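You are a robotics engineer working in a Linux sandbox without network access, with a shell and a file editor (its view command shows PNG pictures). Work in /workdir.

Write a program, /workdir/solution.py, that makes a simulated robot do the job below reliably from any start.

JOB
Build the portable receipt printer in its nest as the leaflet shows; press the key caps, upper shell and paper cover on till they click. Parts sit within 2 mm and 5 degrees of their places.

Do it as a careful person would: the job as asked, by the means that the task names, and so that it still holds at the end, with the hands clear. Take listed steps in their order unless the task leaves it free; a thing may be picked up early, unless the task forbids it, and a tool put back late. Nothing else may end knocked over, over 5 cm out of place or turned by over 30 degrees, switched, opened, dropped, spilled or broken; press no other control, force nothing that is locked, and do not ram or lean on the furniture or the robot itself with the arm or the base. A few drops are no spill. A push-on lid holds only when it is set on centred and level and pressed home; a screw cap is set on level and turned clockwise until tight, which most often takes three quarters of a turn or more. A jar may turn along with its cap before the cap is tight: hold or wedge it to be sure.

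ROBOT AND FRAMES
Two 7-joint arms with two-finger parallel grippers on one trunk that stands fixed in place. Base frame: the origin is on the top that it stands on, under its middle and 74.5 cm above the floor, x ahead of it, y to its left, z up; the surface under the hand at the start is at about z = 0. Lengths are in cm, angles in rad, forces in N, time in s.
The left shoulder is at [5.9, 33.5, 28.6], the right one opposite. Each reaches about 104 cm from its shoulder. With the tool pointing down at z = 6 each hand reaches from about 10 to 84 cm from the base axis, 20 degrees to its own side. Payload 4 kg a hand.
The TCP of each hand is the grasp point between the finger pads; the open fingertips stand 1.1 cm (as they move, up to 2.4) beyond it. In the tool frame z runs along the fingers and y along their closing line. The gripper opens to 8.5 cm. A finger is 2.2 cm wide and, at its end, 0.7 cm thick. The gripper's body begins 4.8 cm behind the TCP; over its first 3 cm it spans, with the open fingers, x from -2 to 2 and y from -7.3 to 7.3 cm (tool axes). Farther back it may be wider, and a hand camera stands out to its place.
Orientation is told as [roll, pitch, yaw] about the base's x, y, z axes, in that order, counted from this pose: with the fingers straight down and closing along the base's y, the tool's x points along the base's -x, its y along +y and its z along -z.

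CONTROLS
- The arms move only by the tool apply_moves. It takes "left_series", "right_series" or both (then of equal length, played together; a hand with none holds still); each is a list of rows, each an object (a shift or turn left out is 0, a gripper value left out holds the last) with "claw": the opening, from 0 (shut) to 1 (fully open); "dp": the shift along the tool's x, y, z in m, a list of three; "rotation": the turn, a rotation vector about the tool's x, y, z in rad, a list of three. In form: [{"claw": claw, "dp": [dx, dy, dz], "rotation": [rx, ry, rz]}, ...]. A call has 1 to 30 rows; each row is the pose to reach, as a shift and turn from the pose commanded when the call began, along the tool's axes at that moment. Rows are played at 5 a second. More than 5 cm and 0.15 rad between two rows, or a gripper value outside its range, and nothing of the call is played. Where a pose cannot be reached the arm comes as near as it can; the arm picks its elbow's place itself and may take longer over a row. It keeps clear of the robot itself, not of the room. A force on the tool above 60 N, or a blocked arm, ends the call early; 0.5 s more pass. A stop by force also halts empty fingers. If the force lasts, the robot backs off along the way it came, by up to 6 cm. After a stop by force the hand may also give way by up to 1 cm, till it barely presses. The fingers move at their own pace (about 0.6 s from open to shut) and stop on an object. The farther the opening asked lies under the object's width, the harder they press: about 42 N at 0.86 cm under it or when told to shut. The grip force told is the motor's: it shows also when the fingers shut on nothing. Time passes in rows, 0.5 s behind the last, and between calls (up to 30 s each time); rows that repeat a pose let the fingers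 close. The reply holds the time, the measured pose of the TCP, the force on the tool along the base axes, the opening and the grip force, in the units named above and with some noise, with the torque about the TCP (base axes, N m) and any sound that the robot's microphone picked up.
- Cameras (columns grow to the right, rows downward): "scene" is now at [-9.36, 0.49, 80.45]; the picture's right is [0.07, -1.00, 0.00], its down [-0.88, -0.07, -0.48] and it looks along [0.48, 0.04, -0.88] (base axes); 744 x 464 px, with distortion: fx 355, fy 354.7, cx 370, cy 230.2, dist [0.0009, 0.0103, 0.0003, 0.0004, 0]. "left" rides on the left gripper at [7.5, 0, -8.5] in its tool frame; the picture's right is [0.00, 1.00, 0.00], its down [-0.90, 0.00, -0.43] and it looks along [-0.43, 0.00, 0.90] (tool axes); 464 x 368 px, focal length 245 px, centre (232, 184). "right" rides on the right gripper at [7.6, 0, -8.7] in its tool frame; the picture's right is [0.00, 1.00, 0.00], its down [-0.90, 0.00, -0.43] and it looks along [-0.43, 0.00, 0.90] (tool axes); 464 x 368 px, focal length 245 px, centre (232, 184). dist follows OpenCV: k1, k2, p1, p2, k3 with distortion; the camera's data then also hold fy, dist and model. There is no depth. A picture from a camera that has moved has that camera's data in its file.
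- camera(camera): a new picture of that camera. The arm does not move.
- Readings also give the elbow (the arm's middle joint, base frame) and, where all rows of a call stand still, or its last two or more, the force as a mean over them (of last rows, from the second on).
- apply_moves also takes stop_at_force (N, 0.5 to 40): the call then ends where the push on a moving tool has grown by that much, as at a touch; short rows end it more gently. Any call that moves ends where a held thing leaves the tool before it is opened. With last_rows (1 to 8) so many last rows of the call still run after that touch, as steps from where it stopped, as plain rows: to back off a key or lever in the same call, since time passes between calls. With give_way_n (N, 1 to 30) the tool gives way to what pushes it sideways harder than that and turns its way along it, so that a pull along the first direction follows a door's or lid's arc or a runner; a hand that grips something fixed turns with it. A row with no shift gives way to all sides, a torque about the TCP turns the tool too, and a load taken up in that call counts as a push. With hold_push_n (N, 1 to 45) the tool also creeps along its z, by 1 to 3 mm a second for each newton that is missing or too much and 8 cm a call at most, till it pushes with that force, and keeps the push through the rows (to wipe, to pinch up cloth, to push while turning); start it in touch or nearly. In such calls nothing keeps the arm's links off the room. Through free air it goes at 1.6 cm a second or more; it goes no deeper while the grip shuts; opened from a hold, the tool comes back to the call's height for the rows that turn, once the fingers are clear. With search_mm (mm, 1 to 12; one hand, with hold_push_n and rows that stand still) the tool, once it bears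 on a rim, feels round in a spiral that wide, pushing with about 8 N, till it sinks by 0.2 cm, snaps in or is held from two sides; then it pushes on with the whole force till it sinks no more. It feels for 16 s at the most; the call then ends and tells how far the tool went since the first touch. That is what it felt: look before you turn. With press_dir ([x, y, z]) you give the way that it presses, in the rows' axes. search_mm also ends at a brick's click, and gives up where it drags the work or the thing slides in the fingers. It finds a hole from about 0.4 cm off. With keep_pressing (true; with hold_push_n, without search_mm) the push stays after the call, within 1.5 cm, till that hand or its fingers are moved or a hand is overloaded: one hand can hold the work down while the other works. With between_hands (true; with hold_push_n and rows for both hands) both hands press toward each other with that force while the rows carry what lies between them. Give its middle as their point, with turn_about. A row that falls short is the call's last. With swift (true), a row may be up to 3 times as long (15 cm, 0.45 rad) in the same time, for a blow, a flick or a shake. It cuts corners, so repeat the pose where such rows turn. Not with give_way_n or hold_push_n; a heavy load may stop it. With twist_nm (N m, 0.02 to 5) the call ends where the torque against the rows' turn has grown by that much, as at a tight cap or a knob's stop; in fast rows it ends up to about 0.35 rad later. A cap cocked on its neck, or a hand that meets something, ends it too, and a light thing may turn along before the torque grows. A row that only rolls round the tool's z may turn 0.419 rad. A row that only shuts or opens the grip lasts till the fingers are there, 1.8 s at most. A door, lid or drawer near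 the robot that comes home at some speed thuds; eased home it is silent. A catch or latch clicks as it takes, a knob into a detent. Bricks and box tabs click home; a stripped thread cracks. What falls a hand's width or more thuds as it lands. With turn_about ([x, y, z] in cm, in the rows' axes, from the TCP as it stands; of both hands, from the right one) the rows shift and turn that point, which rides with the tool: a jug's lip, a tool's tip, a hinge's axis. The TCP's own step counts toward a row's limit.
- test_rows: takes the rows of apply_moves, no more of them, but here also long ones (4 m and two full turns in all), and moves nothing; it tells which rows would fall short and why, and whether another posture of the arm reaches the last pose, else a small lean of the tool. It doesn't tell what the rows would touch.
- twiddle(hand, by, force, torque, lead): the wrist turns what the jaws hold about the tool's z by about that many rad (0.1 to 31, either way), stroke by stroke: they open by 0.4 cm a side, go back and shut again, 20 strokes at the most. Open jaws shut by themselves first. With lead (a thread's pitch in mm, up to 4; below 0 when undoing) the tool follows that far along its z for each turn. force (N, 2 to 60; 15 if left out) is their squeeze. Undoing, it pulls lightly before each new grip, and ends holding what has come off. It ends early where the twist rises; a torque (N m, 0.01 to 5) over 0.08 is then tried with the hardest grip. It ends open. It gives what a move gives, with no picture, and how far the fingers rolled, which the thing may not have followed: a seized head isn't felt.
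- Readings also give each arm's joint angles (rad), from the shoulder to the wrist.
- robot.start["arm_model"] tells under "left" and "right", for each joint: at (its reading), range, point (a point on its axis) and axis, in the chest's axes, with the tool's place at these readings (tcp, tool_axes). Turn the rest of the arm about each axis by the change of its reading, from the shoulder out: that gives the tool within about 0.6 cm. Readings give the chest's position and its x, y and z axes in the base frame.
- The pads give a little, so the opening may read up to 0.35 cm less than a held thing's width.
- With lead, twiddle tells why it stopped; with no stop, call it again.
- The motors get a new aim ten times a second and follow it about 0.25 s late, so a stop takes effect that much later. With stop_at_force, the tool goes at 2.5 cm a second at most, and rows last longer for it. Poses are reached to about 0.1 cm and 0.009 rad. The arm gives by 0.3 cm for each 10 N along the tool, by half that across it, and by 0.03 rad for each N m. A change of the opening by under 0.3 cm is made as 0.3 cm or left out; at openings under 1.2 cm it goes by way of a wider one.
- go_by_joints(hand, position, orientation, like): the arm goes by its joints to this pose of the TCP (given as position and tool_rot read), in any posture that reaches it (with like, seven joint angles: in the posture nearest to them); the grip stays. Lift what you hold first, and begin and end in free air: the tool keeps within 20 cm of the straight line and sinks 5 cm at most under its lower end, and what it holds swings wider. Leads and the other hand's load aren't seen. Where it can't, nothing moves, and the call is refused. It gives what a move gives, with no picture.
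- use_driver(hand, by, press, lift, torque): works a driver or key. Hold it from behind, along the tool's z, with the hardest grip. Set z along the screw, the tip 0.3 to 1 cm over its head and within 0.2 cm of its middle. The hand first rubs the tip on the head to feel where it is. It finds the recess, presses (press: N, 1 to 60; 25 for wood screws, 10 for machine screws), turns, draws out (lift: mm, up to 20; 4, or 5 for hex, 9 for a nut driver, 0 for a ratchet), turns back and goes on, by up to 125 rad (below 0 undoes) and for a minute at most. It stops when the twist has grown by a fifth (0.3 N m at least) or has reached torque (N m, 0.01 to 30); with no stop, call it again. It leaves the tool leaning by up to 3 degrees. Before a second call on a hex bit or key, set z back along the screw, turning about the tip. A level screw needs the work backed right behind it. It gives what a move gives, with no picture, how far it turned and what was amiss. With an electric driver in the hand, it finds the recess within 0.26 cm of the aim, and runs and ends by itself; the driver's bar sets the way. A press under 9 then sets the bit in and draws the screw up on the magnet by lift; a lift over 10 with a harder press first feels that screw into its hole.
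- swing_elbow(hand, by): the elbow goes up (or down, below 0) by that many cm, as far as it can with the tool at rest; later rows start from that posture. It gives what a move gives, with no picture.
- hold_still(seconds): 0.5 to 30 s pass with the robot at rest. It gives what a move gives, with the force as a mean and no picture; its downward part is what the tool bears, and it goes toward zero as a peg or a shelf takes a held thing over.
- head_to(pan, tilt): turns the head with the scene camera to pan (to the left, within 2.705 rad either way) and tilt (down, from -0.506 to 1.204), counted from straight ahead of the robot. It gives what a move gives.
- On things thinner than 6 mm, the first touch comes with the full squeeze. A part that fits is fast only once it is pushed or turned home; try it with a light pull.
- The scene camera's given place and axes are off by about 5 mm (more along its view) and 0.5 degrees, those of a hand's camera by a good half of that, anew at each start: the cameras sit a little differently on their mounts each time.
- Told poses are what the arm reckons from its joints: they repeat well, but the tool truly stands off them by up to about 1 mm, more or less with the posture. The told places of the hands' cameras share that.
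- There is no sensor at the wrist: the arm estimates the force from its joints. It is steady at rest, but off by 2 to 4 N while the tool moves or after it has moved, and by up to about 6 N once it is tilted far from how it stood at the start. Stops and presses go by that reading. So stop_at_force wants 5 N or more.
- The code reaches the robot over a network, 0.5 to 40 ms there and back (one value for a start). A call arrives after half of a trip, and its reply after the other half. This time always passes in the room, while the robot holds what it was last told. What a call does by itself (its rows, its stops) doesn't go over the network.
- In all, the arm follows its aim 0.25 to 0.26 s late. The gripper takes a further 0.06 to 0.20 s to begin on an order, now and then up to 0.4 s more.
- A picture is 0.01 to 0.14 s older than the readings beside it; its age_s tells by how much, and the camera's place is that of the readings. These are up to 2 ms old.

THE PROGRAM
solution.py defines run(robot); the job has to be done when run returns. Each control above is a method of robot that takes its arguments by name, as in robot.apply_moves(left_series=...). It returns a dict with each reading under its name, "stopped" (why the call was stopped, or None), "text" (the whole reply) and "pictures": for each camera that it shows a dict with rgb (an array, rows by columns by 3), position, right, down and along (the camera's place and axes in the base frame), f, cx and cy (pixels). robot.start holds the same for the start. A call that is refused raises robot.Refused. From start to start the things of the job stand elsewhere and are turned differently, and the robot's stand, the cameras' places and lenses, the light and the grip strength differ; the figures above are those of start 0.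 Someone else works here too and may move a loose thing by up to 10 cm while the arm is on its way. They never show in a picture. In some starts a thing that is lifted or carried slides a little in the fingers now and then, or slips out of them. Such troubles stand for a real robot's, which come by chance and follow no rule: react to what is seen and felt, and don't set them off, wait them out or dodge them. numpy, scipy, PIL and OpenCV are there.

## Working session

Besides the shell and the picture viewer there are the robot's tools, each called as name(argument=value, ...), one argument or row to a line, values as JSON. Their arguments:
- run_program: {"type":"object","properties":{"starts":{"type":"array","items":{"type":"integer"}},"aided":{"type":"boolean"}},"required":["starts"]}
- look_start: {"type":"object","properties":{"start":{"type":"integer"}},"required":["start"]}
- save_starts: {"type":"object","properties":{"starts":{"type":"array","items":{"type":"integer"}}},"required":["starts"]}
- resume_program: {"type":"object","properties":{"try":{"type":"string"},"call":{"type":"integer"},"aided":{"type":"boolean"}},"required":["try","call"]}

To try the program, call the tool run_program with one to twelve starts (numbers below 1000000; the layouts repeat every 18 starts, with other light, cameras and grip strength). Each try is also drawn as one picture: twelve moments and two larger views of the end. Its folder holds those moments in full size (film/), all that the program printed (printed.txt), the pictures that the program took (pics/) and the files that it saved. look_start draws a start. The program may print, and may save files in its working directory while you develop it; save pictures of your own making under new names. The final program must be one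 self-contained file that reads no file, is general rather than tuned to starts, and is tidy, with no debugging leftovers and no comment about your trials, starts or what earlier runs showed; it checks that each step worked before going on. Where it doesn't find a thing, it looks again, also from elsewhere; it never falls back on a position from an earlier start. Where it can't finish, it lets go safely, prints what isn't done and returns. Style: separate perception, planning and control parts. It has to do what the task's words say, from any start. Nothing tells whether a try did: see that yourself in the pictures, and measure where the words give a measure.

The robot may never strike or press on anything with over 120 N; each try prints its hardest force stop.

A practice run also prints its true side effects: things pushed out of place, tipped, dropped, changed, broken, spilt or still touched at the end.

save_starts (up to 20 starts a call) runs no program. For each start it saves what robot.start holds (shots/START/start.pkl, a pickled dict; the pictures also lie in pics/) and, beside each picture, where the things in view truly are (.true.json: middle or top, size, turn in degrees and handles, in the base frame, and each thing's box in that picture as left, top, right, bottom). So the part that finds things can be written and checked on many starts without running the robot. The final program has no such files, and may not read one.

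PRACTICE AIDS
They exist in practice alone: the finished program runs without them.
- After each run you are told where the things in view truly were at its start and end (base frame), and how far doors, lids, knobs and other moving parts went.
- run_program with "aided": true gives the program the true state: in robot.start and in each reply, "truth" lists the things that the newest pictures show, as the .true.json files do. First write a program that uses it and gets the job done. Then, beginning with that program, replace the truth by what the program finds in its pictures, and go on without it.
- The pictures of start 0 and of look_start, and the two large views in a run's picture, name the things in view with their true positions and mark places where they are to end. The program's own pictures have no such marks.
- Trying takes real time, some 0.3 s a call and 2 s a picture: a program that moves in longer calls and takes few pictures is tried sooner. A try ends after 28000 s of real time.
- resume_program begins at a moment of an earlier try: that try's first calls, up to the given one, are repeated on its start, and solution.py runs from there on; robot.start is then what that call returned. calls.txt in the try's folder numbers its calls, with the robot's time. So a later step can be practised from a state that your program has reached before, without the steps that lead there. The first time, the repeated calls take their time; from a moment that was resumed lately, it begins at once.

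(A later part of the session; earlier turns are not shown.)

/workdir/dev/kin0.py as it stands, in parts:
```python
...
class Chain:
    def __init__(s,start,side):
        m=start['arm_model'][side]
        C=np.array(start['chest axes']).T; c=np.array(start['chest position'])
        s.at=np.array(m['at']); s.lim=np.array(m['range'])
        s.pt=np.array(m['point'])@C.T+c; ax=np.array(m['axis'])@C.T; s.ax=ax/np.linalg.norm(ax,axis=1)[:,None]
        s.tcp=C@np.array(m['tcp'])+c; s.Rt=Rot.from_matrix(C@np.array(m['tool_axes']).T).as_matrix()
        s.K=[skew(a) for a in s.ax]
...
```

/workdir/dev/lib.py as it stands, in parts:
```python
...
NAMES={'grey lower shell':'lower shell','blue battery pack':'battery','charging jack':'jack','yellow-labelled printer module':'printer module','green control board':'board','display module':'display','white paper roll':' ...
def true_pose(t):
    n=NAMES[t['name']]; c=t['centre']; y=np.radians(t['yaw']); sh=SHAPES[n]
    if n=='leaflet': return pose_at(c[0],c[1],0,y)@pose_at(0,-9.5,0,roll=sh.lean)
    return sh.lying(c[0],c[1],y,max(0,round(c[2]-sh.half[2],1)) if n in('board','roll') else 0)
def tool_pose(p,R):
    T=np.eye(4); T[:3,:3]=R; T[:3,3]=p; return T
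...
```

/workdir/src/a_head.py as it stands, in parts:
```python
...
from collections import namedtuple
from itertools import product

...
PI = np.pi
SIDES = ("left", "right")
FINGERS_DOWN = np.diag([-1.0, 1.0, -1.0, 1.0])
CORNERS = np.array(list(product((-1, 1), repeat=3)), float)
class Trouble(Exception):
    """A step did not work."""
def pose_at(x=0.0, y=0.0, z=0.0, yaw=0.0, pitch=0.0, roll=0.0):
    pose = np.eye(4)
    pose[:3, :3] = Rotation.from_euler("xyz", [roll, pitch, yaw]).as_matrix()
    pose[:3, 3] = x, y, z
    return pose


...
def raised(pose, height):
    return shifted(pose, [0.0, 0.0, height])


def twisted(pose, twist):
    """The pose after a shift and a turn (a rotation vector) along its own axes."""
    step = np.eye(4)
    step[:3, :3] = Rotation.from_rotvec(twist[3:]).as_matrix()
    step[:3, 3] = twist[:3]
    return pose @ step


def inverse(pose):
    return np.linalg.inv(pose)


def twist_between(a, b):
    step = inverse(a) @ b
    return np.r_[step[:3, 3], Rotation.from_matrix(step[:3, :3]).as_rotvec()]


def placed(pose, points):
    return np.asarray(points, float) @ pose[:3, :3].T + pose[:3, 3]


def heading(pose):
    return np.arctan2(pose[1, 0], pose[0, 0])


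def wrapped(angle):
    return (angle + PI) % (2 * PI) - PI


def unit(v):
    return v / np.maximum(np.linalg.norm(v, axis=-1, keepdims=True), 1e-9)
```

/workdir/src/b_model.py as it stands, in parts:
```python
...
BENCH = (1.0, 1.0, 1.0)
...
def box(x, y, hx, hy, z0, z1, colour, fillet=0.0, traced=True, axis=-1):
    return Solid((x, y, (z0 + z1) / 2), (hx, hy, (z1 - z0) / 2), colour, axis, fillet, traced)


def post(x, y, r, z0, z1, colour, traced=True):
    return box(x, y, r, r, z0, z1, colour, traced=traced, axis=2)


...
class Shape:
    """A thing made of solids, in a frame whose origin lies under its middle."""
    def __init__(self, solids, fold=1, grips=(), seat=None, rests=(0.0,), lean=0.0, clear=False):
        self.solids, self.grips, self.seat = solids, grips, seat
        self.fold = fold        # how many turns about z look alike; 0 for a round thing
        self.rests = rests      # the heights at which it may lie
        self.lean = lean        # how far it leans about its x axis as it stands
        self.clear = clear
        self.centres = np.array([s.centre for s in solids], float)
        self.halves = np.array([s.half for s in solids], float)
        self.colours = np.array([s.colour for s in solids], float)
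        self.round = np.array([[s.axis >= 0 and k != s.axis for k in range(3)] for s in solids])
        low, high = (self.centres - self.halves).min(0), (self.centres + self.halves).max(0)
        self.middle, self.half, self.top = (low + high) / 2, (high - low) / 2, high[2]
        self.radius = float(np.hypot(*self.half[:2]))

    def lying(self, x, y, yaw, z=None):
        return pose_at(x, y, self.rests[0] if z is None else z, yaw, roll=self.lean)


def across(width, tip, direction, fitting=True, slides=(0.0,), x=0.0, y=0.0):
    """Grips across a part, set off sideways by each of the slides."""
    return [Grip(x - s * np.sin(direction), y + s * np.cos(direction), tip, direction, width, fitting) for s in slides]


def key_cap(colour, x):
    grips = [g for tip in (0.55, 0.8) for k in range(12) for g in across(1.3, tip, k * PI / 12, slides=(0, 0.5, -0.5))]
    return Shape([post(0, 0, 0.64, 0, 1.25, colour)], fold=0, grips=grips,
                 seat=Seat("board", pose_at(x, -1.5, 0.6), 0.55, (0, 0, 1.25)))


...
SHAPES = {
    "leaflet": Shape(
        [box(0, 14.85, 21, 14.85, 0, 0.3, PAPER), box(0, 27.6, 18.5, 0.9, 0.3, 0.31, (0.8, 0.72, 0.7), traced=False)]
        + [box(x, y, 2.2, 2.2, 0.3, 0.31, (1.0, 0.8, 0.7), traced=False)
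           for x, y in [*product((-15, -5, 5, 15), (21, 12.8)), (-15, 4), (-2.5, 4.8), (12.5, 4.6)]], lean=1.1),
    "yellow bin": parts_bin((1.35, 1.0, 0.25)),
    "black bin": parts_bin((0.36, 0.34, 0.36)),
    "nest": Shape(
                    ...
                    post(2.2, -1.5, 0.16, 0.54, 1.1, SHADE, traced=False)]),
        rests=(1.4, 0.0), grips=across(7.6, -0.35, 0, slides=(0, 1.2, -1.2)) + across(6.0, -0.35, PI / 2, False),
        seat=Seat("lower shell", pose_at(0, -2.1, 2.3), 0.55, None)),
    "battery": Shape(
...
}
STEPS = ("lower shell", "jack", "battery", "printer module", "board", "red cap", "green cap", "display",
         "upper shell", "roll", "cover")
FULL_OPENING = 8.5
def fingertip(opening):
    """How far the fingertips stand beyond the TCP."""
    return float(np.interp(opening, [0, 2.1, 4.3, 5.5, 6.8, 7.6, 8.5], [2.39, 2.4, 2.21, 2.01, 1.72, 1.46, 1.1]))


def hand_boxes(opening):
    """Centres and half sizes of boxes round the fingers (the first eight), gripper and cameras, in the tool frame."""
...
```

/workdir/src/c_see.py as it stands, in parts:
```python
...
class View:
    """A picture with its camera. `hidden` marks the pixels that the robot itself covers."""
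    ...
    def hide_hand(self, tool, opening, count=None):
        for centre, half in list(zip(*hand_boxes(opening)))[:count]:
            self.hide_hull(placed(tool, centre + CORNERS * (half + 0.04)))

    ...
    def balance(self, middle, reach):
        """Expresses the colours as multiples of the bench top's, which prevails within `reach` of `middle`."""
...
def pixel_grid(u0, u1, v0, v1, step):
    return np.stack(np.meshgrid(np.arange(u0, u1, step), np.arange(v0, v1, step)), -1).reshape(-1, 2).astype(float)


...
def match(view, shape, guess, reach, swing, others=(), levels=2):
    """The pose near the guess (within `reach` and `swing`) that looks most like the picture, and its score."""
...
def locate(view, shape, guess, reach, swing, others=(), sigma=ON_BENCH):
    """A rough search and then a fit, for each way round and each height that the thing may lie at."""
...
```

View /tmp/m0.png

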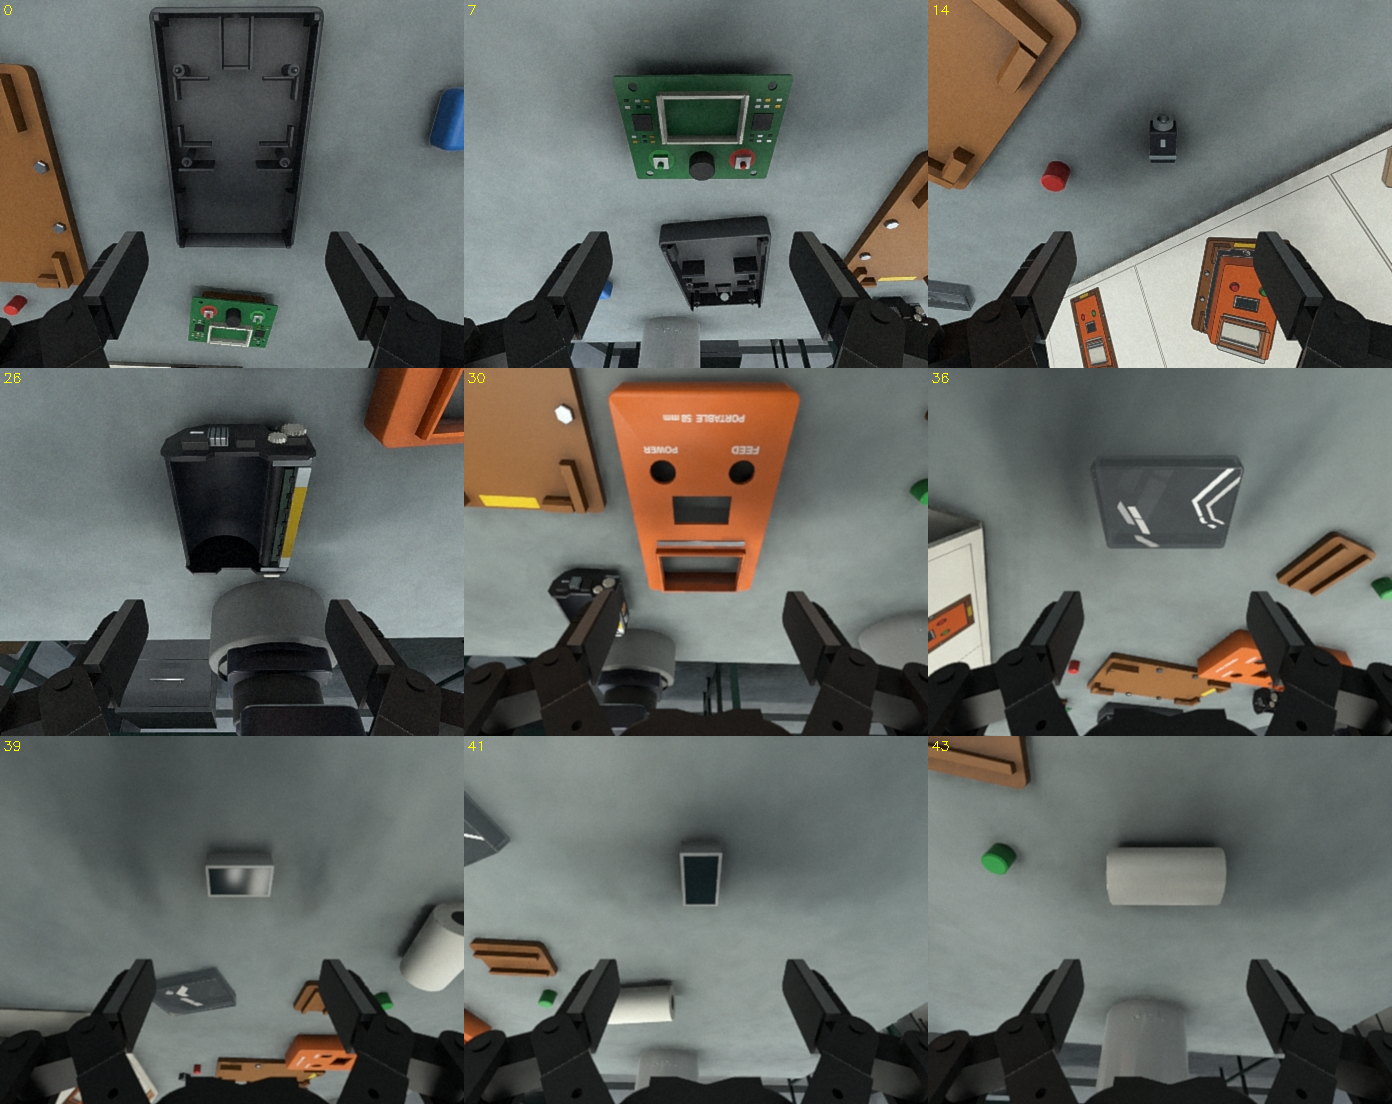

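```bash
cd /workdir; python3 - <<'E'
import re
s=open('src/b_model.py').read()
s=s.replace('''    grips = [g for tip in (0.55, 0.8) for k in range(12) for g in across(1.3, tip, k * PI / 12, slides=(0, 0.5, -0.5))]
    return Shape([post(0, 0, 0.64, 0, 1.25, colour)], fold=0, grips=grips,''','''    return Shape([post(0, 0, 0.64, 0, 1.25, colour)], fold=0, grips=across(1.3, 0.55, 0, slides=(0, 0.5, -0.5)),''')
s=s.replace('''        rests=(1.4, 0.0), grips=across(7.6, -0.35, 0, slides=(0, 1.2, -1.2)) + across(6.0, -0.35, PI / 2, False),''','''        rests=(1.4, 0.0),
        grips=across(7.6, -0.35, 0, slides=(0, 1.2, -1.2)) + across(3.94, 0.33, 0, y=1.1) + across(6.0, -0.35, PI / 2, False),''')
s=s.replace('''        self.radius = float(np.hypot(*self.half[:2]))
''','''        self.radius = float(np.hypot(*self.half[:2]))
        self.turns = [pose_at(yaw=2 * PI * k / (fold or 16)) for k in range(fold or 16)]
''')
s=s.replace('''STEPS = (''','''WALL = Shape([box(0, 69.5, 300, 50, -75, 200, BENCH)])      # in a level frame at the leaflet's lower edge
STEPS = (''')
open('src/b_model.py','w').write(s)
E
cat > src/d_plan.py <<'E'


# ======================================================================== planning

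UPPER_ARM, FOREARM, WRIST_TO_TCP = 42.1, 31.5, 31.0
CRUISE = 6.6            # the fingers and what they hold travel at least this high
TALL = ("leaflet", "yellow bin", "black bin")

# How a part is taken: the tool's pose in the part's frame, the opening to come with, where the tool takes it
# and where it puts it. `goal` is the part's pose there; `final` tells whether that is its seat.
Plan = namedtuple("Plan", "cost side grip hold opening pick goal final")


def box_gap(boxes, pose, shape, place):
    """The least gap between boxes that stand at `pose` and a thing at `place`."""
    centres, halves = boxes
    relative = inverse(pose) @ place
    turn = relative[:3, :3] if shape.fold else np.eye(3)
    offsets = placed(relative, shape.centres)[None] - centres[:, None]
    own = np.abs(offsets) - halves[:, None] - (shape.halves @ np.abs(turn).T)[None]
    other = np.abs(offsets @ turn) - shape.halves[None] - (halves @ np.abs(turn))[:, None]
    return np.maximum(own.max(-1), other.max(-1)).min()


def sphere_gaps(spheres, shape, place):
    """For each set of spheres (rows of x, y, z, radius), the least gap to a thing."""
    outside = np.abs(placed(inverse(place), spheres[..., :3])[..., None, :] - shape.centres) - shape.halves
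    return (np.linalg.norm(np.maximum(outside, 0), axis=-1) - spheres[..., 3:]).min((-1, -2))


def mutual_gaps(spheres, others):
    distances = np.linalg.norm(spheres[..., None, :3] - others[:, :3], axis=-1)
    return (distances - spheres[..., 3:] - others[:, 3]).min((-1, -2))


def beads(a, b, radius, count):
    """Spheres along the line from a to b."""
    centres = np.moveaxis(np.linspace(np.asarray(a, float), np.asarray(b, float), count), 0, -2)
    return np.concatenate([centres, np.full(centres.shape[:-1] + (1,), radius)], -1)


def trunk_spheres(pan):
    spheres = np.concatenate([beads((0, 0, 2), (0, 0, 5), 5.8, 2), beads((-8.5, 0, 9.5), (5, 0, 9.5), 3.3, 5),
                              beads((-1, 0, 10), (-6.5, 0, 36), 2.8, 9), beads((-6.5, 0, 36), (-12, 0, 72), 3.0, 9)])
    return np.c_[placed(pose_at(yaw=pan), spheres[:, :3]), spheres[:, 3]]


def hand_spheres(opening, load=None):
    """Spheres round the hand, in the tool frame. `load` is the held part's shape and its pose in that frame."""
    w = opening / 2
    spheres = [(-1, 0, -11, 4.6), (0, 0, -17, 4.6), (0, 0, -24, 4.4), (7.4, 0, -10.5, 3.8)]
    for s in (-1, 1):
        spheres += [(0, s * (w + 0.5), 0.8, 1.6), (0, s * (w + 1.3), -2.4, 2.5), (0, s * (3.6 + 0.22 * w), -6.6, 3.1),
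                    (6.3, s * 2.2, -15.4, 3.4)]
    if load:
        shape, pose = load
        radius = max(shape.half[2], 0.4 * shape.half[:2].max())
        for corner in CORNERS[::2]:
            spheres.append((*placed(pose, shape.middle + corner * np.maximum(shape.half - 0.7 * radius, 0)), radius))
    return np.array(spheres, float)


class Limb:
    """An arm's geometry with its elbow up.

    A polar pose holds the wrist's bearing and distance from the arm's foot, the TCP's height, the tool's yaw
    from that bearing (its winding, which can't pass through 0 or a full turn), and its pitch and roll.
    """

    def __init__(self, start, side):
        points = np.array(start["arm_model"][side]["point"]) @ np.array(start["chest axes"]) + start["chest position"]
        self.shoulder = np.r_[points[0, :2], points[1, 2]]
        self.column = np.concatenate([beads(self.shoulder * [1, 1, 0], self.shoulder, 4.8, 9), [[*self.shoulder, 6.0]]])

    def polar(self, tool):
        x, y, _ = tool[:3, 3] - WRIST_TO_TCP * tool[:3, 2] - self.shoulder
        roll, pitch, yaw = Rotation.from_matrix((tool @ FINGERS_DOWN)[:3, :3]).as_euler("xyz")
        return np.array([np.arctan2(y, x), np.hypot(x, y), tool[2, 3], (yaw - np.arctan2(y, x)) % (2 * PI), pitch, roll])

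    def tools(self, polar):
        bearing, distance, height, winding, pitch, roll = np.atleast_2d(polar).T
        tools = np.tile(np.eye(4), (len(bearing), 1, 1))
        tools[:, :3, :3] = Rotation.from_euler("xyz", np.c_[roll, pitch, bearing + winding]).as_matrix() @ FINGERS_DOWN[:3, :3]
        wrist = self.shoulder[:2] + distance[:, None] * np.c_[np.cos(bearing), np.sin(bearing)]
        tools[:, :3, 3] = np.c_[wrist + WRIST_TO_TCP * tools[:, :2, 2], height]
        return tools

    def spans(self, tools):
        return tools[..., :3, 3] - WRIST_TO_TCP * tools[..., :3, 2] - self.shoulder

    def slack(self, tools):
        """How far the wrist is from the nearest and the farthest that it can be from the shoulder."""
        length = np.linalg.norm(self.spans(tools), axis=-1)
        return np.minimum(length - 24.6, 72.3 - length)

    def spheres(self, tools, hand, elbow=None):
        """Spheres round the hand and the moving links, for each of the tool's poses."""
        span = self.spans(tools)
        if elbow is None:
            length = np.linalg.norm(span, axis=-1, keepdims=True)
            along = np.minimum((UPPER_ARM ** 2 - FOREARM ** 2 + length ** 2) / (2 * length), UPPER_ARM)
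            upward = unit([0, 0, 1] - unit(span) * unit(span)[..., 2:])
            elbow = self.shoulder + unit(span) * along + upward * np.sqrt(UPPER_ARM ** 2 - along ** 2)
        centres = np.einsum("...ij,kj->...ki", tools[..., :3, :3], hand[:, :3]) + tools[..., None, :3, 3]
        radii = np.broadcast_to(hand[:, 3:], centres.shape[:-1] + (1,))
        return np.concatenate([np.concatenate([centres, radii], -1), beads(self.shoulder + span, elbow, 5.0, 7),
                               beads(elbow, 0.85 * self.shoulder + 0.15 * np.asarray(elbow), 5.6, 7)], -2)

    def rows(self, corners):
        """Tool poses along the polar corners, each within a row's length of the one before."""
        dense = np.concatenate([np.linspace(a, b, 120) for a, b in zip(corners, corners[1:])])
        tools = self.tools(dense)
        shifts = np.linalg.norm(np.diff(tools[:, :3, 3], axis=0), axis=1)
        turns = Rotation.from_matrix(tools[:-1, :3, :3].transpose(0, 2, 1) @ tools[1:, :3, :3]).magnitude()
        way = np.r_[0, np.cumsum(np.maximum(shifts / 4.6, turns / 0.135) + 1e-9)]
        marks = np.linspace(0, way[-1], int(way[-1]) + 2)[1:]
        return self.tools(np.stack([np.interp(marks, way, column) for column in dense.T], 1))


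class Planner:
    """Chooses grips, places and ways that are clear of the things on the bench and of the robot."""

    def __init__(self, start, things):
        self.things = things
        self.limbs = {side: Limb(start, side) for side in SIDES}
        self.pan = start["head pan, tilt"][0]

    # ---- clearance

    def room_gaps(self, spheres):
        gaps = np.full(spheres.shape[:-2], 50.0)
        for name in set(TALL) & set(self.things):
            gaps = np.minimum(gaps, sphere_gaps(spheres, SHAPES[name], self.things[name]))
        return np.minimum(gaps, self.wall_gaps(spheres))

    def wall_gaps(self, spheres):
        if "leaflet" not in self.things:
            return np.full(spheres.shape[:-2], 50.0)
        leaflet = self.things["leaflet"]
        return sphere_gaps(spheres, WALL, pose_at(*leaflet[:2, 3], yaw=heading(leaflet)))

    def body_gaps(self, side, spheres, other_arm=None):
        body = [trunk_spheres(self.pan), self.limbs[other_side(side)].column] + ([] if other_arm is None else [other_arm])
        return np.minimum(mutual_gaps(spheres, np.concatenate(body)), mutual_gaps(spheres[..., :-14, :], self.limbs[side].column))

    def bench_gap(self, boxes, pose, skip, reach=16.0):
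        """The least gap between boxes at `pose` and the things on the bench, but for those to skip."""
        gaps = [box_gap(boxes, pose, SHAPES[name], place) for name, place in self.things.items() if name not in skip
                and np.linalg.norm((placed(place, SHAPES[name].middle) - pose[:3, 3])[:2]) < reach + SHAPES[name].radius]
        return min(gaps, default=10.0)

    def strain(self, side, tool, opening):
        """What it costs an arm to work at this pose and above it; infinite where it can't."""
        limb = self.limbs[side]
        tools = np.array([tool, raised(tool, CRUISE)])
        slack = limb.slack(tools).min()
        bearing, _, _, winding, _, _ = limb.polar(tool)
        if slack < 0 or abs(bearing) > 2.9:
            return np.inf
        spheres = limb.spheres(tools, hand_spheres(opening))
        body, wall = self.body_gaps(side, spheres).min(), self.wall_gaps(spheres).min()
        if body < 0 or wall < 0.5:
            return np.inf
        return (shortfall(slack, 3, 1.5) + shortfall(body, 4, 3) + shortfall(wall, 10, 2)
                + shortfall(PI - abs(winding - PI), 0.45, 4) + 0.008 * np.linalg.norm(limb.spans(tool)))

    # ---- grips

    def holds(self, name, tilts=(0.0,)):
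        """The part's grips, each with its cost and the tool's pose in the part's frame."""
        shape = SHAPES[name]
        for (rank, grip), flip, tilt in product(enumerate(shape.grips), (0, PI)[:1 + (shape.fold == 1)], tilts):
            tip = pose_at(grip.x, grip.y, grip.tip, grip.direction - PI / 2 + flip, tilt)
            if tilt:
                tip[2, 3] = max(grip.tip - 0.4, 0.1) + 1.1 * abs(np.sin(tilt)) if grip.tip > 0 else grip.tip
            yield 0.5 * rank + 5 * abs(tilt), grip, tip @ FINGERS_DOWN @ pose_at(z=-fingertip(grip.width))

    def stands(self, name, pose, side, grip, hold, spares, skip=(), least=0.2):
        """Where the tool can hold a part that lies at `pose`: (cost, the part's pose, opening), the cheapest first."""
        found = []
        for turn in SHAPES[name].turns:
            tool = pose @ turn @ hold
            if tool[2, 3] - fingertip(grip.width) < 0.04:
                continue
            strain = self.strain(side, tool, grip.width)
            for spare in spares if np.isfinite(strain) else ():
                opening = min(grip.width + spare, FULL_OPENING)
                gap = self.bench_gap(hand_boxes(opening), tool, {name, *skip})
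                if gap > least:
                    found.append((strain + shortfall(gap, 0.9, 2.5) + 0.6 * (spares[0] - spare), pose @ turn, opening))
        return sorted(found, key=lambda stand: stand[0])

    def seat_of(self, name):
        seat = SHAPES[name].seat
        return self.things[seat.host] @ seat.pose

    def direct(self, name, pose, skip=()):
        """Plans that take the part from `pose` straight to its seat."""
        plans = []
        for side, (cost, grip, hold) in product(SIDES, self.holds(name)):
            picks = self.stands(name, pose, side, grip, hold, (1.8, 1.0), skip) if grip.fitting else []
            puts = self.stands(name, self.seat_of(name), side, grip, hold, (0.5,), skip, -0.1) if picks else []
            for (pick_cost, part, opening), (put_cost, goal, _) in product(picks[:12], puts[:8]):
                swing = abs(self.limbs[side].polar(part @ hold)[3] - self.limbs[side].polar(goal @ hold)[3])
                plans.append(Plan(cost + pick_cost + put_cost + 0.15 * swing, side, grip, hold, opening, part @ hold, goal, True))
        return plans

    def free_spots(self, name, is_bare):
        """Places on the bare bench with room for the part and the fingers, the nearest to the nest first."""
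        nest = self.things["nest"][:3, 3]
        points = np.c_[pixel_grid(-42, 43, -42, 43, 3) + nest[:2], np.zeros(29 ** 2)]
        spheres = np.c_[points, np.full(len(points), SHAPES[name].radius)][:, None]
        gaps = np.min([sphere_gaps(spheres, SHAPES[n], pose) for n, pose in self.things.items() if n != name]
                      + [mutual_gaps(spheres, np.concatenate([trunk_spheres(self.pan), *(l.column for l in self.limbs.values())])) - 5,
                         self.room_gaps(spheres + [0, 0, 0, 6])], axis=0)
        nearest = np.min([np.linalg.norm(points - limb.shoulder * [1, 1, 0], axis=1) for limb in self.limbs.values()], axis=0)
        costs = shortfall(gaps, 5, 30) + np.linalg.norm(points - nest, axis=1) + 20 * (nearest < 27)
        spots = []
        for k in np.argsort(costs):
            if gaps[k] > 1.5 and all(np.linalg.norm(points[k] - spot) > 7 for spot in spots) and is_bare(points[k], SHAPES[name].radius + 1):
                spots.append(points[k])
        return spots[:8]

    def stops(self, name, is_bare):
        """Poses on the bench from which the part can go straight to its seat, each with its cost."""
        shape = SHAPES[name]
        mountable = shape.seat.host in self.things and name == self.due
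        for rank, spot in enumerate(self.free_spots(name, is_bare)):
            for yaw in np.arange(0, 2 * PI / shape.fold, PI / 4) if shape.fold else [0.0]:
                pose = shape.lying(*spot[:2], yaw, 0.0)
                onward = min((plan.cost for plan in self.direct(name, pose)), default=np.inf) if mountable else 0.0
                if np.isfinite(onward):
                    yield onward + 0.2 * rank, pose

    def staged(self, name, is_bare):
        """Plans that take the part by any grip, if need be with the tool tilted, and set it down at a handier place."""
        picks = [(cost + stand[0], side, grip, hold, stand[2], stand[1] @ hold)
                 for side, (cost, grip, hold) in product(SIDES, self.holds(name, (0.0, 0.25, -0.25, 0.5, -0.5)))
                 for stand in self.stands(name, self.things[name], side, grip, hold, (1.8, 1.0))[:4]]
        picks = sorted(picks, key=lambda pick: pick[0])[:8]
        plans = []
        for onward, stop in islice(self.stops(name, is_bare), 24 if picks else 0):
            for cost, side, grip, hold, opening, pick in picks:
                for put_cost, goal, _ in self.stands(name, stop, side, grip, hold, (1.0,))[:2]:
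                    swing = abs(self.limbs[side].polar(pick)[3] - self.limbs[side].polar(goal @ hold)[3])
                    plans.append(Plan(4 + cost + put_cost + onward + 0.15 * swing, side, grip, hold, opening, pick, goal, False))
        return plans

    # ---- ways

    def ways(self, side, start, goal, hand, floor, other_arm):
        """Clear ways between two polar poses, as tool poses, with the TCP above `floor` between them; simplest first."""
        limb = self.limbs[side]

        def margins(tools):
            spheres = limb.spheres(tools, hand)
            return np.array([limb.slack(tools), self.body_gaps(side, spheres, other_arm) - 2.5, self.room_gaps(spheres) - 2.0])

        allowed = np.minimum(margins(limb.tools([start, goal])).min(1) - 0.3, 0)
        choices = product((0, 5, 11, 20, 30), (None, 27, 20, 36, 48, 15), (None, start[3], goal[3], PI, PI / 2, 1.5 * PI))
        for lift, distance, winding in sorted(choices, key=lambda c: c[0] / 8 + (c[1] is not None) + 1.2 * (c[2] is not None)):
            ends = np.array([start, goal])
            ends[:, 2] = np.maximum(ends[:, 2], floor + lift)
            middle = ends.copy()
            if distance is not None:
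                middle[:, 1], middle[:, 2] = distance, ends[:, 2].max()
            if winding is not None:
                middle[:, 3] = winding
            tools = limb.rows([start, ends[0], middle[0], middle[1], ends[1], goal])
            if (margins(tools).min(1) >= allowed).all():
                yield tools

    def parking(self, side, now, busy):
        """Polar poses for an idle arm that are clear of the room and of the `busy` spheres, the handiest first."""
        limb = self.limbs[side]
        polar = np.array([(bearing, distance, height, np.clip(now[3], 1.0, 2 * PI - 1.0), 0, 0)
                          for bearing in np.arange(-2.8, 2.81, 0.2) for distance, height in ((28, 18), (18, 26))])
        spheres = limb.spheres(limb.tools(polar), hand_spheres(FULL_OPENING))
        gaps = np.minimum(self.room_gaps(spheres) - 2, self.body_gaps(side, spheres))
        costs = shortfall(mutual_gaps(spheres, busy), 16, 20) + shortfall(gaps, 8, 8) + 0.7 * np.abs(polar[:, 0] - now[0])
        return [polar[k] for k in np.argsort(costs) if gaps[k] > 2]


def other_side(side):
    return SIDES[1 - SIDES.index(side)]


def shortfall(value, wanted, weight):
    """A cost that grows from 0 to `weight` as the value falls from what is wanted to 0."""
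    return weight * np.maximum(1 - value / wanted, 0) ** 2
E
sed -i 's/from itertools import product/from itertools import islice, product/' src/a_head.py
cat > /tmp/t4.py <<'E'
exec(open('/workdir/dev/lib.py').read())
def truth_things(k):
    T=json.load(open(glob.glob(f'/workdir/shots/{k}/pics/*scene*.true.json')[0]))['things']
    th={NAMES[t['name']]:true_pose(t) for t in T}
    return th
s=pickle.load(open('shots/1/start.pkl','rb'))
for k in range(18):
    s=pickle.load(open(f'shots/{k}/start.pkl','rb')); th=truth_things(k)
    V=View(s['pictures']['scene']); L=th['leaflet']; g=pose_at(*L[:2,3],yaw=heading(L))@pose_at(0,-20.4,0)
    V.balance(g[:3,3],30)
    p,sc=match(V,SHAPES['nest'],g,8,0.2); f=fit(V,SHAPES['nest'],p)
    print(k,(inverse(g)@f.pose)[:3,3],np.degrees(heading(inverse(g)@f.pose)).round(1),'%.2f %.2f'%(sc,f.quality),f.pose[:2,3],sorted(set(SHAPES)-set(th)))
E
python3 /tmp/t4.py
```

```text
0 [-2.219 -0.823 -0.002] 0.2 0.30 0.78 [30.977  1.919] ['board rest', 'nest', 'yellow bin']
1 [-1.187 -1.355 -0.002] 0.3 0.32 0.80 [31.67  11.833] ['board rest', 'nest']
2 [ 0.677 -1.819 -0.003] 1.5 0.41 0.75 [31.674  1.476] ['board rest', 'nest', 'yellow bin']
3 [ 7.02  -0.958 -0.001] 1.7 0.31 0.84 [26.425 -3.681] ['board rest', 'nest']
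4 [ 3.109 -0.767 -0.001] 1.6 0.34 0.88 [31.943  1.363] ['board rest', 'nest', 'yellow bin']Traceback (most recent call last):
  File "/tmp/t4.py", line 9, in <module>
    V=View(s['pictures']['scene']); L=th['leaflet']; g=pose_at(*L[:2,3],yaw=heading(L))@pose_at(0,-20.4,0)
                                      ~~^^^^^^^^^^^
KeyError: 'leaflet'
```

```bash
cd /workdir; cat > src/e_control.py <<'E'


# ======================================================================== control

class Arm:
    """Moves one arm and takes pictures with its camera. `readings` is shared with the other arm."""

    def __init__(self, robot, side, readings):
        self.robot, self.side, self.readings = robot, side, readings
        self.aim = self.tool            # the pose last commanded
        self.mount = None               # how the camera truly sits, once that is known
        self.load = None                # the held part's name and its pose in the tool frame

    def reading(self, name):
        return np.array(self.readings[f"{self.side}_{name}"], float)

    @property
    def tool(self):
        roll, pitch, yaw = self.reading("tool_rot")
        return pose_at(*self.reading("position"), yaw, pitch, roll) @ FINGERS_DOWN

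    @property
    def opening(self):
        return float(self.reading("opening"))

    def series(self, poses, opening):
        rows = []
        for pose in poses:
            twist = twist_between(self.aim, pose)
            rows.append({"dp": (twist[:3] / 100).tolist(), "rotation": twist[3:].tolist()})
            if opening is not None:
                rows[-1]["claw"] = float(np.clip(opening / FULL_OPENING, 0, 1))
        return {f"{self.side}_series": rows}

    def play(self, poses, opening=None, **options):
        """Goes through the poses. Tells whether it got to the last one without a stop."""
        for first in range(0, len(poses), 22):
            batch = poses[first:first + 22]
            reply = self.robot.apply_moves(**self.series(batch, opening), **options)
            self.readings.update(reply)
            if reply["stopped"] or "out of reach" in reply["text"] or "hold_push_n" in options:
                self.aim = self.tool
                return False
            self.aim = batch[-1]
        return True

    def can_play(self, poses, opening):
        poses = poses[::-1][::len(poses) // 30 + 1][::-1]
        try:
            return "every row is in reach" in self.robot.test_rows(**self.series(poses, opening))["text"]
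        except self.robot.Refused:
            return True

    def go(self, *legs, opening=None, **options):
        """Goes straight through each (pose, longest step) in turn."""
        poses = [self.aim]
        for goal, step in legs:
            twist = twist_between(poses[-1], goal)
            count = int(max(np.linalg.norm(twist[:3]) / step, np.linalg.norm(twist[3:]) / 0.135)) + 1
            poses += [twisted(poses[-1], twist * (k + 1) / count) for k in range(count)]
        return self.play(poses[1:], opening, **options)

    def set_opening(self, opening):
        return self.play([self.aim] * 3, opening)

    def clicked(self):
        return "click" in self.readings["text"].lower()

    def look(self, mounted=True):
        picture = self.robot.camera(camera=self.side)["pictures"][self.side]
        view = View(picture)
        if mounted and self.mount is not None:
            view.camera = twisted(view.camera, self.mount)
        view.hide_hand(self.tool, self.opening, 8)
        view.balance(self.tool[:3, 3], 20)
        return view
E
cat > src/f_job.py <<'E'


# ======================================================================== the job

class Job:
    def __init__(self, robot):
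        self.robot = robot
        self.readings = dict(robot.start)
        self.arms = {side: Arm(robot, side, self.readings) for side in SIDES}
        self.things = {}
        self.seated = []
        self.planner = Planner(robot.start, self.things)
        self.busy_side = None

    # ---- getting about

    def hand_of(self, arm, opening=None):
        return hand_spheres(max(arm.opening, opening or 0), arm.load and (SHAPES[arm.load[0]], arm.load[1]))

    def spheres_of(self, arm):
        return self.planner.limbs[arm.side].spheres(arm.tool, self.hand_of(arm), arm.reading("elbow"))

    def polar_of(self, arm):
        """The arm's polar pose, with the winding counted as its last joint has it."""
        polar = self.planner.limbs[arm.side].polar(arm.aim)
        by_joint = PI - arm.reading("joint angles")[6] * (1 if arm.side == "left" else -1)
        polar[3] = by_joint + wrapped(polar[3] - by_joint)
        return polar

    def overhang(self, arm):
        """How far the fingers, or the part in them, reach below the TCP."""
        if not arm.load:
            return fingertip(0)
        shape = SHAPES[arm.load[0]]
        return max(fingertip(0), placed(arm.load[1], shape.middle + CORNERS * shape.half)[:, 2].max())

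    def above(self, arm, tool):
        return raised(tool, max(CRUISE + self.overhang(arm) - tool[2, 3], 3.0))

    def travel(self, arm, goal, opening=None, then=()):
        """Takes a clear way to the goal, if the arm can also reach the poses that follow."""
        limb = self.planner.limbs[arm.side]
        other = self.spheres_of(self.arms[other_side(arm.side)])
        ways = self.planner.ways(arm.side, self.polar_of(arm), limb.polar(goal), self.hand_of(arm, opening),
                                 CRUISE + self.overhang(arm), other)
        for way in islice(ways, 0, 9, 2):
            if arm.can_play([*way, *then], opening):
                if not arm.play([*way, way[-1]], opening):
                    raise Trouble(f"the {arm.side} arm was stopped on its way")
                return True
        return False

    def make_room(self, side, tools):
        """Parks the other arm, unless it is clear already of this one's work at and between the poses."""
        idle, limb = self.arms[other_side(side)], self.planner.limbs[side]
        polar = [self.polar_of(self.arms[side])] + [limb.polar(tool) for tool in tools]
        sweep = np.concatenate([np.linspace(a, b, 6) for a, b in zip(polar, polar[1:])])
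        busy = limb.spheres(limb.tools(sweep), hand_spheres(FULL_OPENING)).reshape(-1, 4)
        if mutual_gaps(self.spheres_of(idle), busy) < 9:
            self.park(idle, busy)

    def park(self, arm, busy):
        limb = self.planner.limbs[arm.side]
        for polar in self.planner.parking(arm.side, self.polar_of(arm), busy)[:4]:
            if self.travel(arm, limb.tools(polar)[0]):
                return

    # ---- looking

    def around(self, name):
        """The other things near this one, as (shape, pose) pairs."""
        here = self.things[name][:2, 3]
        return [(SHAPES[n], pose) for n, pose in self.things.items()
                if n != name and np.linalg.norm(pose[:2, 3] - here) < SHAPES[n].radius + SHAPES[name].radius + 4]

    def calibrate(self, arm):
        """Finds how the hand's camera sits, from three views of the nest."""
        limb, nest, views = self.planner.limbs[arm.side], self.things["nest"], []
        polar = limb.polar(pose_at(*nest[:2, 3], 12) @ FINGERS_DOWN)
        windings = (1.4, PI, 2 * PI - 1.4)[::1 if self.polar_of(arm)[3] < PI else -1]
        for winding, height in zip(windings, (9.5, 17, 9.5)):
            tool = limb.tools(np.r_[polar[:2], height, winding, 0, 0])[0]
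            self.make_room(arm.side, [tool])
            if self.travel(arm, tool, FULL_OPENING):
                views.append(arm.look())
        arm.mount, found = calibrate(views, SHAPES["nest"], nest, self.around("nest"))
        self.move_assembly("nest", found.pose)

    def move_assembly(self, name, pose):
        change = pose @ inverse(self.things[name])
        for member in ("nest", *self.seated):
            self.things[member] = change @ self.things[member]

    def find_loose(self, view, name):
        found, score = locate(view, SHAPES[name], self.things[name], 2.5, PI, self.around(name))
        self.things[name] = found.pose
        return found.quality > 0.4

    def is_bare(self, point, radius):
        return True

    # ---- handling one part

    def plans(self, name):
        self.planner.due = name
        plans = self.planner.direct(name, self.things[name]) or self.planner.staged(name, self.is_bare)

        def cost(plan):
            arm = self.arms[plan.side]
            swing = abs(self.planner.limbs[plan.side].polar(plan.pick)[3] - self.polar_of(arm)[3])
            return plan.cost + 0.2 * swing + 1.0 * (plan.side != self.busy_side)
        return sorted(plans, key=cost)

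    def approach(self, name):
        """Brings a hand over the part and makes sure how it lies. Gives the plan for it."""
        seen_from = None
        for _ in range(6):
            for plan in self.plans(name)[:6]:
                arm = self.arms[plan.side]
                hover = self.above(arm, plan.pick)
                twist = twist_between(arm.aim, hover)
                if seen_from is arm and np.linalg.norm(twist[:3]) < 2.0 and np.linalg.norm(twist[3:]) < 0.25:
                    return plan
                if arm.mount is None:
                    self.calibrate(arm)
                self.make_room(plan.side, [hover, self.above(arm, plan.goal @ plan.hold)])
                if self.travel(arm, hover, FULL_OPENING, then=[plan.pick]):
                    break
            else:
                raise Trouble(f"no hand can get at the {name}")
            self.busy_side = arm.side
            seen_from = arm if self.find_loose(arm.look(), name) else None
        raise Trouble(f"the {name} is not where it was seen")

    def take(self, name, plan):
        arm = self.arms[plan.side]
        hover = self.above(arm, plan.pick)
        if not arm.go((hover, 0.5), (plan.pick, 0.5), opening=plan.opening, stop_at_force=8):
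            arm.go((raised(arm.aim, hover[2, 3] - arm.aim[2, 3]), 2))
            raise Trouble(f"the fingers met something beside the {name}")
        arm.set_opening(plan.grip.width - 0.9)
        if not -0.45 < arm.opening - plan.grip.width < 0.25:
            arm.set_opening(plan.opening)
            arm.go((hover, 2))
            raise Trouble(f"the fingers did not close on the {name} as they should")
        arm.load = (name, inverse(plan.hold))
        del self.things[name]
        arm.go((raised(plan.pick, 1.5), 0.6), (self.above(arm, plan.pick), 2.5))

    def let_go(self, arm, width):
        name, pose = arm.load
        self.things[name] = arm.tool @ pose
        arm.set_opening(max(width + 0.5, 1.3))
        arm.load = None
        arm.go((raised(arm.aim, 1.5), 0.8), (self.above(arm, arm.aim), 3))
        arm.set_opening(FULL_OPENING)

    def set_down(self, name, plan):
        arm = self.arms[plan.side]
        put = plan.goal @ plan.hold
        if not self.travel(arm, self.above(arm, put), then=[put]):
            raise Trouble(f"there is no way to set the {name} down")
        arm.go((raised(put, 0.8), 0.5), (raised(put, -0.3), 0.2), stop_at_force=6)
        self.let_go(arm, plan.grip.width + 0.5)

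    def line_up(self, name, plan, view, turn):
        """Measures the host and the part in the hand; gives the tool's pose that seats the part."""
        arm, shape = self.arms[plan.side], SHAPES[name]
        host = shape.seat.host
        held = fit(view, shape, arm.tool @ arm.load[1], list(self.around(host)) + [(SHAPES[host], self.things[host])],
                   np.array([0.2, 0.03, 0.03, 0.004, 0.02, 0.01]), arm.tool @ pose_at(z=fingertip(plan.grip.width)))
        base = fit(view, SHAPES[host], self.things[host], self.around(host) + [(shape, held.pose)])
        if base.quality > 0.4:
            self.move_assembly(host, base.pose)
        if held.quality > 0.4:
            arm.load = (name, inverse(arm.tool) @ held.pose)
        return self.planner.seat_of(name) @ turn @ inverse(arm.load[1])

    def insert(self, name, plan):
        arm, seat = self.arms[plan.side], SHAPES[name].seat
        turn = inverse(self.planner.seat_of(name)) @ plan.goal
        put = plan.goal @ plan.hold
        if not self.travel(arm, self.above(arm, put), then=[put]):
            raise Trouble(f"there is no way to bring the {name} to its place")
        put = self.line_up(name, plan, arm.look(), turn)
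        drop = 1.45 if name == "roll" else 0.0
        arm.go((self.above(arm, put), 0.5), (raised(put, seat.lead + 0.3), 0.5), (raised(put, drop if drop else -0.35), 0.2), stop_at_force=6)
        short = arm.tool[2, 3] - put[2, 3]
        if seat.press:
            arm.go((raised(arm.aim, -1.4), 0.12), stop_at_force=32)
        self.let_go(arm, plan.grip.width)
        self.things[name] = self.planner.seat_of(name) @ turn
        self.seated.append(name)
        found = fit(arm.look(), SHAPES[name], self.things[name], self.around(name), np.array([0.2, 0.2, 0.05, 0.004, 0.004, 0.03]))

    def mount(self, name):
        for _ in range(3):
            plan = self.approach(name)
            self.take(name, plan)
            if plan.final:
                return self.insert(name, plan)
            self.set_down(name, plan)

    def survey(self):
        pass

    def run(self):
        self.survey()
        for name in STEPS:
            self.mount(name)


def run(robot):
    Job(robot).run()
E
cat > dev/tail.py <<'E'


# ------------------------------------------------------------------------ dev harness
import pickle, os, time, traceback
np.set_printoptions(precision=2, suppress=True, linewidth=200)
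exec(open('/workdir/dev/names.py').read())
CFG = {}
exec(open('/workdir/dev/cfg.py').read(), CFG)
LOG = open('log.txt', 'w')
def log(*a):
    print(*a, file=LOG, flush=True)
class Spy:
    def __init__(s, r):
        s.r = r; s.start = r.start; s.Refused = r.Refused; s.n = 0; s.truth = {}; s.pics = 0; s.last = dict(r.start); s.note(r.start)
    def note(s, rep):
        for t in rep.get('truth') or []:
            s.truth[NAMES.get(t['name'], t['name'])] = t
    def __getattr__(s, k):
        def call(**kw):
            s.n += 1
            rep = getattr(s.r, k)(**kw); s.note(rep); s.last.update({a: b for a, b in rep.items() if a != 'pictures'})
            if k == 'apply_moves':
                side = 'left' if 'left_series' in kw else 'right'; rows = kw[side + '_series']
                extra = [l for l in rep['text'].splitlines() if not l.split(':')[0].strip() in rep]
                log('  [%d] %.1f %s n%d %s' % (s.n, rep['clock'], side[0], len(rows), {a: b for a, b in kw.items() if 'series' not in a} or ''), rep[side + '_position'], 'yaw %.2f' % rep[side + '_tool_rot'][2], 'F', rep[side + '_wrist_force'], 'o', rep[side + '_opening'], 'j3 %.1f j7 %.1f' % (rep[side + '_joint angles'][2], rep[side + '_joint angles'][6]), rep['stopped'] or '', ' | '.join(extra)[:400])
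            elif k == 'test_rows':
                if 'every row' not in rep['text']: log('  [%d] test' % s.n, rep['text'][:300])
            elif k == 'camera':
                s.pic = rep['pictures'][kw['camera']]; s.seen = rep.get('truth'); log('  [%d] picture %s #%d' % (s.n, kw['camera'], s.pics)); s.pics += 1
            else: log('  [%d]' % s.n, k, kw)
            return rep
        return call
VIEWS = []
_fit = fit
def shape_name(shape): return [n for n in SHAPES if SHAPES[n] is shape][0]
def fit(view, shape, guess, *a, **k):
    f = _fit(view, shape, guess, *a, **k); n = shape_name(shape); d = twist_between(guess, f.pose)
    t = JOB.robot.truth.get(n); e = ''
    if t: e = 'vs truth %s %.1f' % (placed(f.pose, shape.middle) - t['centre'], np.degrees(wrapped(heading(f.pose) - np.radians(t['yaw']))))
    log('      fit %s q%.2f n%d' % (n, f.quality, f.count), d[:3], np.degrees(d[3:]).round(1), e)
    if hasattr(view, 'rec'): view.rec['fits'].append((n, guess, f.pose, f.quality, [(shape_name(s), p) for s, p in (a[0] if a else ())], a[1:]))
    return f
_look = Arm.look
def look(arm, *a, **k):
    v = _look(arm, *a, **k)
    v.rec = dict(pic=JOB.robot.pic, side=arm.side, tool=arm.tool, opening=arm.opening, mount=arm.mount, load=arm.load, things=dict(JOB.things), seated=list(JOB.seated), truth=JOB.robot.seen, fits=[], call=JOB.robot.n, step=getattr(JOB, 'step', None))
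    VIEWS.append(v.rec); return v
Arm.look = look
def traced(name):
    f = getattr(Job, name)
    def g(self, *a, **k):
        log('%s %s' % (name, ' '.join(x if isinstance(x, str) else x.side if isinstance(x, Arm) else '%s cost %.1f grip %s open %.1f final %s' % (x.side, x.cost, np.round(x.grip[:5], 2), x.opening, x.final) if isinstance(x, Plan) else '' for x in a)))
        try: return f(self, *a, **k)
        except Trouble as t: log('   TROUBLE in', name, t); raise
    setattr(Job, name, g)
for _n in ('calibrate', 'park', 'approach', 'take', 'insert', 'set_down', 'let_go'): traced(_n)
_mount = Job.mount
def mount(self, name):
    if name in self.seated: return
    self.step = name
    pickle.dump(dict(things=self.things, seated=self.seated, mounts={s: a.mount for s, a in self.arms.items()}, busy=self.busy_side, model=self.robot.start['arm_model']), open('state_%d.pkl' % (self.robot.n + CFG.get('CALL', 0)), 'wb'))
    log('==== %s at call %d' % (name, self.robot.n + CFG.get('CALL', 0)))
    if name == CFG.get('STOP'): raise SystemExit
    return _mount(self, name)
Job.mount = mount
if CFG.get('RESUME'):
    def survey(self):
        st = pickle.load(open(CFG['RESUME'], 'rb')); self.things.update(st['things']); self.seated += st['seated']; self.busy_side = st['busy']
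        for s, a in self.arms.items(): a.mount = st['mounts'][s]
    Job.survey = survey
elif CFG.get('TRUTH'):
    def survey(self):
        for n, t in self.robot.truth.items(): self.things[n] = true_pose(t)
        self.things['board rest'] = self.things['board'].copy(); self.things['board rest'][2, 3] = 0
        V = View(self.robot.start['pictures']['scene']); L = self.things['leaflet']; g = pose_at(*L[:2, 3], yaw=heading(L)) @ pose_at(0, -20.4, 0)
        V.balance(g[:3, 3], 30); self.things['nest'] = _fit(V, SHAPES['nest'], match(V, SHAPES['nest'], g, 8, 0.2)[0]).pose
    Job.survey = survey
def run(robot):
    global JOB
    spy = Spy(robot)
    if CFG.get('RESUME') and 'arm_model' not in spy.start: spy.start = dict(spy.start, arm_model=pickle.load(open(CFG['RESUME'], 'rb'))['model'])
    JOB = Job(spy)
    try: JOB.run()
    except SystemExit: pass
    except Exception: traceback.print_exc(); log(traceback.format_exc())
    finally:
        pickle.dump(VIEWS, open('views.pkl', 'wb')); log('END seated', JOB.seated, 'clock', spy.last['clock'], 'pics', spy.pics)
E
python3 - <<'E'
s=open('/workdir/dev/lib.py').read()
a=s.index('NAMES='); b=s.index('def tool_pose')
open('/workdir/dev/names.py','w').write(s[a:b])
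E
cat > dev/mk.sh <<'E'
#!/bin/bash
cd /workdir
if [ "$1" = final ]; then cat src/[a-f]_*.py > solution.py; else cat src/[a-f]_*.py dev/tail.py > solution.py; fi
python3 -m py_compile solution.py && wc -l solution.py
E
chmod +x dev/mk.sh; echo "TRUTH=True" > dev/cfg.py; dev/mk.sh
cat > /tmp/t4.py <<'E'
exec(open('/workdir/dev/lib.py').read())
NEST={0:(31.8,1.9),1:(31.7,11.8),2:(31.7,1.5),3:(26.4,-3.7),4:(31.9,1.4)}
for k in (0,1,2,3,4):
    s=pickle.load(open(f'shots/{k}/start.pkl','rb'))
    th={NAMES[t['name']]:true_pose(t) for t in json.load(open(glob.glob(f'/workdir/shots/{k}/pics/*scene*.true.json')[0]))['things']}
    th['nest']=pose_at(*NEST[k],0,heading(th['leaflet']))
    P=Planner(s,th); o=[]
    for n in STEPS:
        t0=time.time(); P.due=n
        pl=sorted(P.direct(n,th[n]) or P.staged(n,lambda *a:True),key=lambda p:p.cost)
        o.append('%s:%s %.1fs'%(n,('%s%s %.1f n%d'%(pl[0].side[0],'' if pl[0].final else '*',pl[0].cost,len(pl))) if pl else 'NONE',time.time()-t0))
        th[n]=P.seat_of(n)
    print(k,o)
E
python3 /tmp/t4.py
```

```text
1301 solution.py
0 ['lower shell:l 0.7 n24 0.1s', 'jack:r 5.5 n8 0.0s', 'battery:r 6.4 n4 0.0s', 'printer module:l 0.9 n8 0.0s', 'board:r 1.8 n24 0.1s', 'red cap:r 1.7 n192 0.8s', 'green cap:l* 8.7 n128 5.8s', 'display:l 2.8 n8 0.0s', 'upper shell:r 1.4 n16 0.1s', 'roll:NONE 0.7s', 'cover:r 2.1 n64 0.1s']
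1 ['lower shell:r 1.5 n16 0.0s', 'jack:l 2.8 n8 0.0s', 'battery:l 3.0 n24 0.1s', 'printer module:l 0.7 n8 0.0s', 'board:l 1.5 n32 0.2s', 'red cap:r 1.4 n576 1.1s', 'green cap:r 1.6 n288 0.6s', 'display:l 2.5 n16 0.1s', 'upper shell:l 1.4 n16 0.1s', 'roll:NONE 1.3s', 'cover:l 1.2 n64 0.2s']
2 ['lower shell:l 0.8 n12 0.0s', 'jack:r 3.0 n4 0.0s', 'battery:r 2.9 n24 0.0s', 'printer module:r 1.6 n8 0.0s', 'board:l 3.0 n16 0.1s', 'red cap:r 1.8 n288 0.5s', 'green cap:l 2.0 n224 0.8s', 'display:r 3.8 n8 0.0s', 'upper shell:r 1.4 n16 0.0s', 'roll:NONE 1.6s', 'cover:l 2.1 n16 0.1s']
3 ['lower shell:r 1.2 n24 0.1s', 'jack:r 3.4 n4 0.0s', 'battery:r 3.7 n12 0.0s', 'printer module:l 0.7 n8 0.0s', 'board:r 1.7 n32 0.1s', 'red cap:l 3.1 n32 0.3s', 'green cap:l 2.9 n288 0.2s', 'display:r 3.1 n16 0.0s', 'upper shell:r 1.2 n16 0.0s', 'roll:NONE 0.4s', 'cover:r 1.1 n32 0.0s']
4 ['lower shell:r 1.2 n20 0.0s', 'jack:r* 10.2 n146 0.6s', 'battery:l 2.7 n24 0.0s', 'printer module:l 0.7 n16 0.0s', 'board:l 2.1 n32 0.1s', 'red cap:l 1.6 n288 0.2s', 'green cap:r 1.4 n576 0.4s', 'display:l 2.5 n16 0.0s', 'upper shell:r 1.4 n16 0.0s', 'roll:NONE 0.5s', 'cover:r 1.2 n32 0.0s']
```

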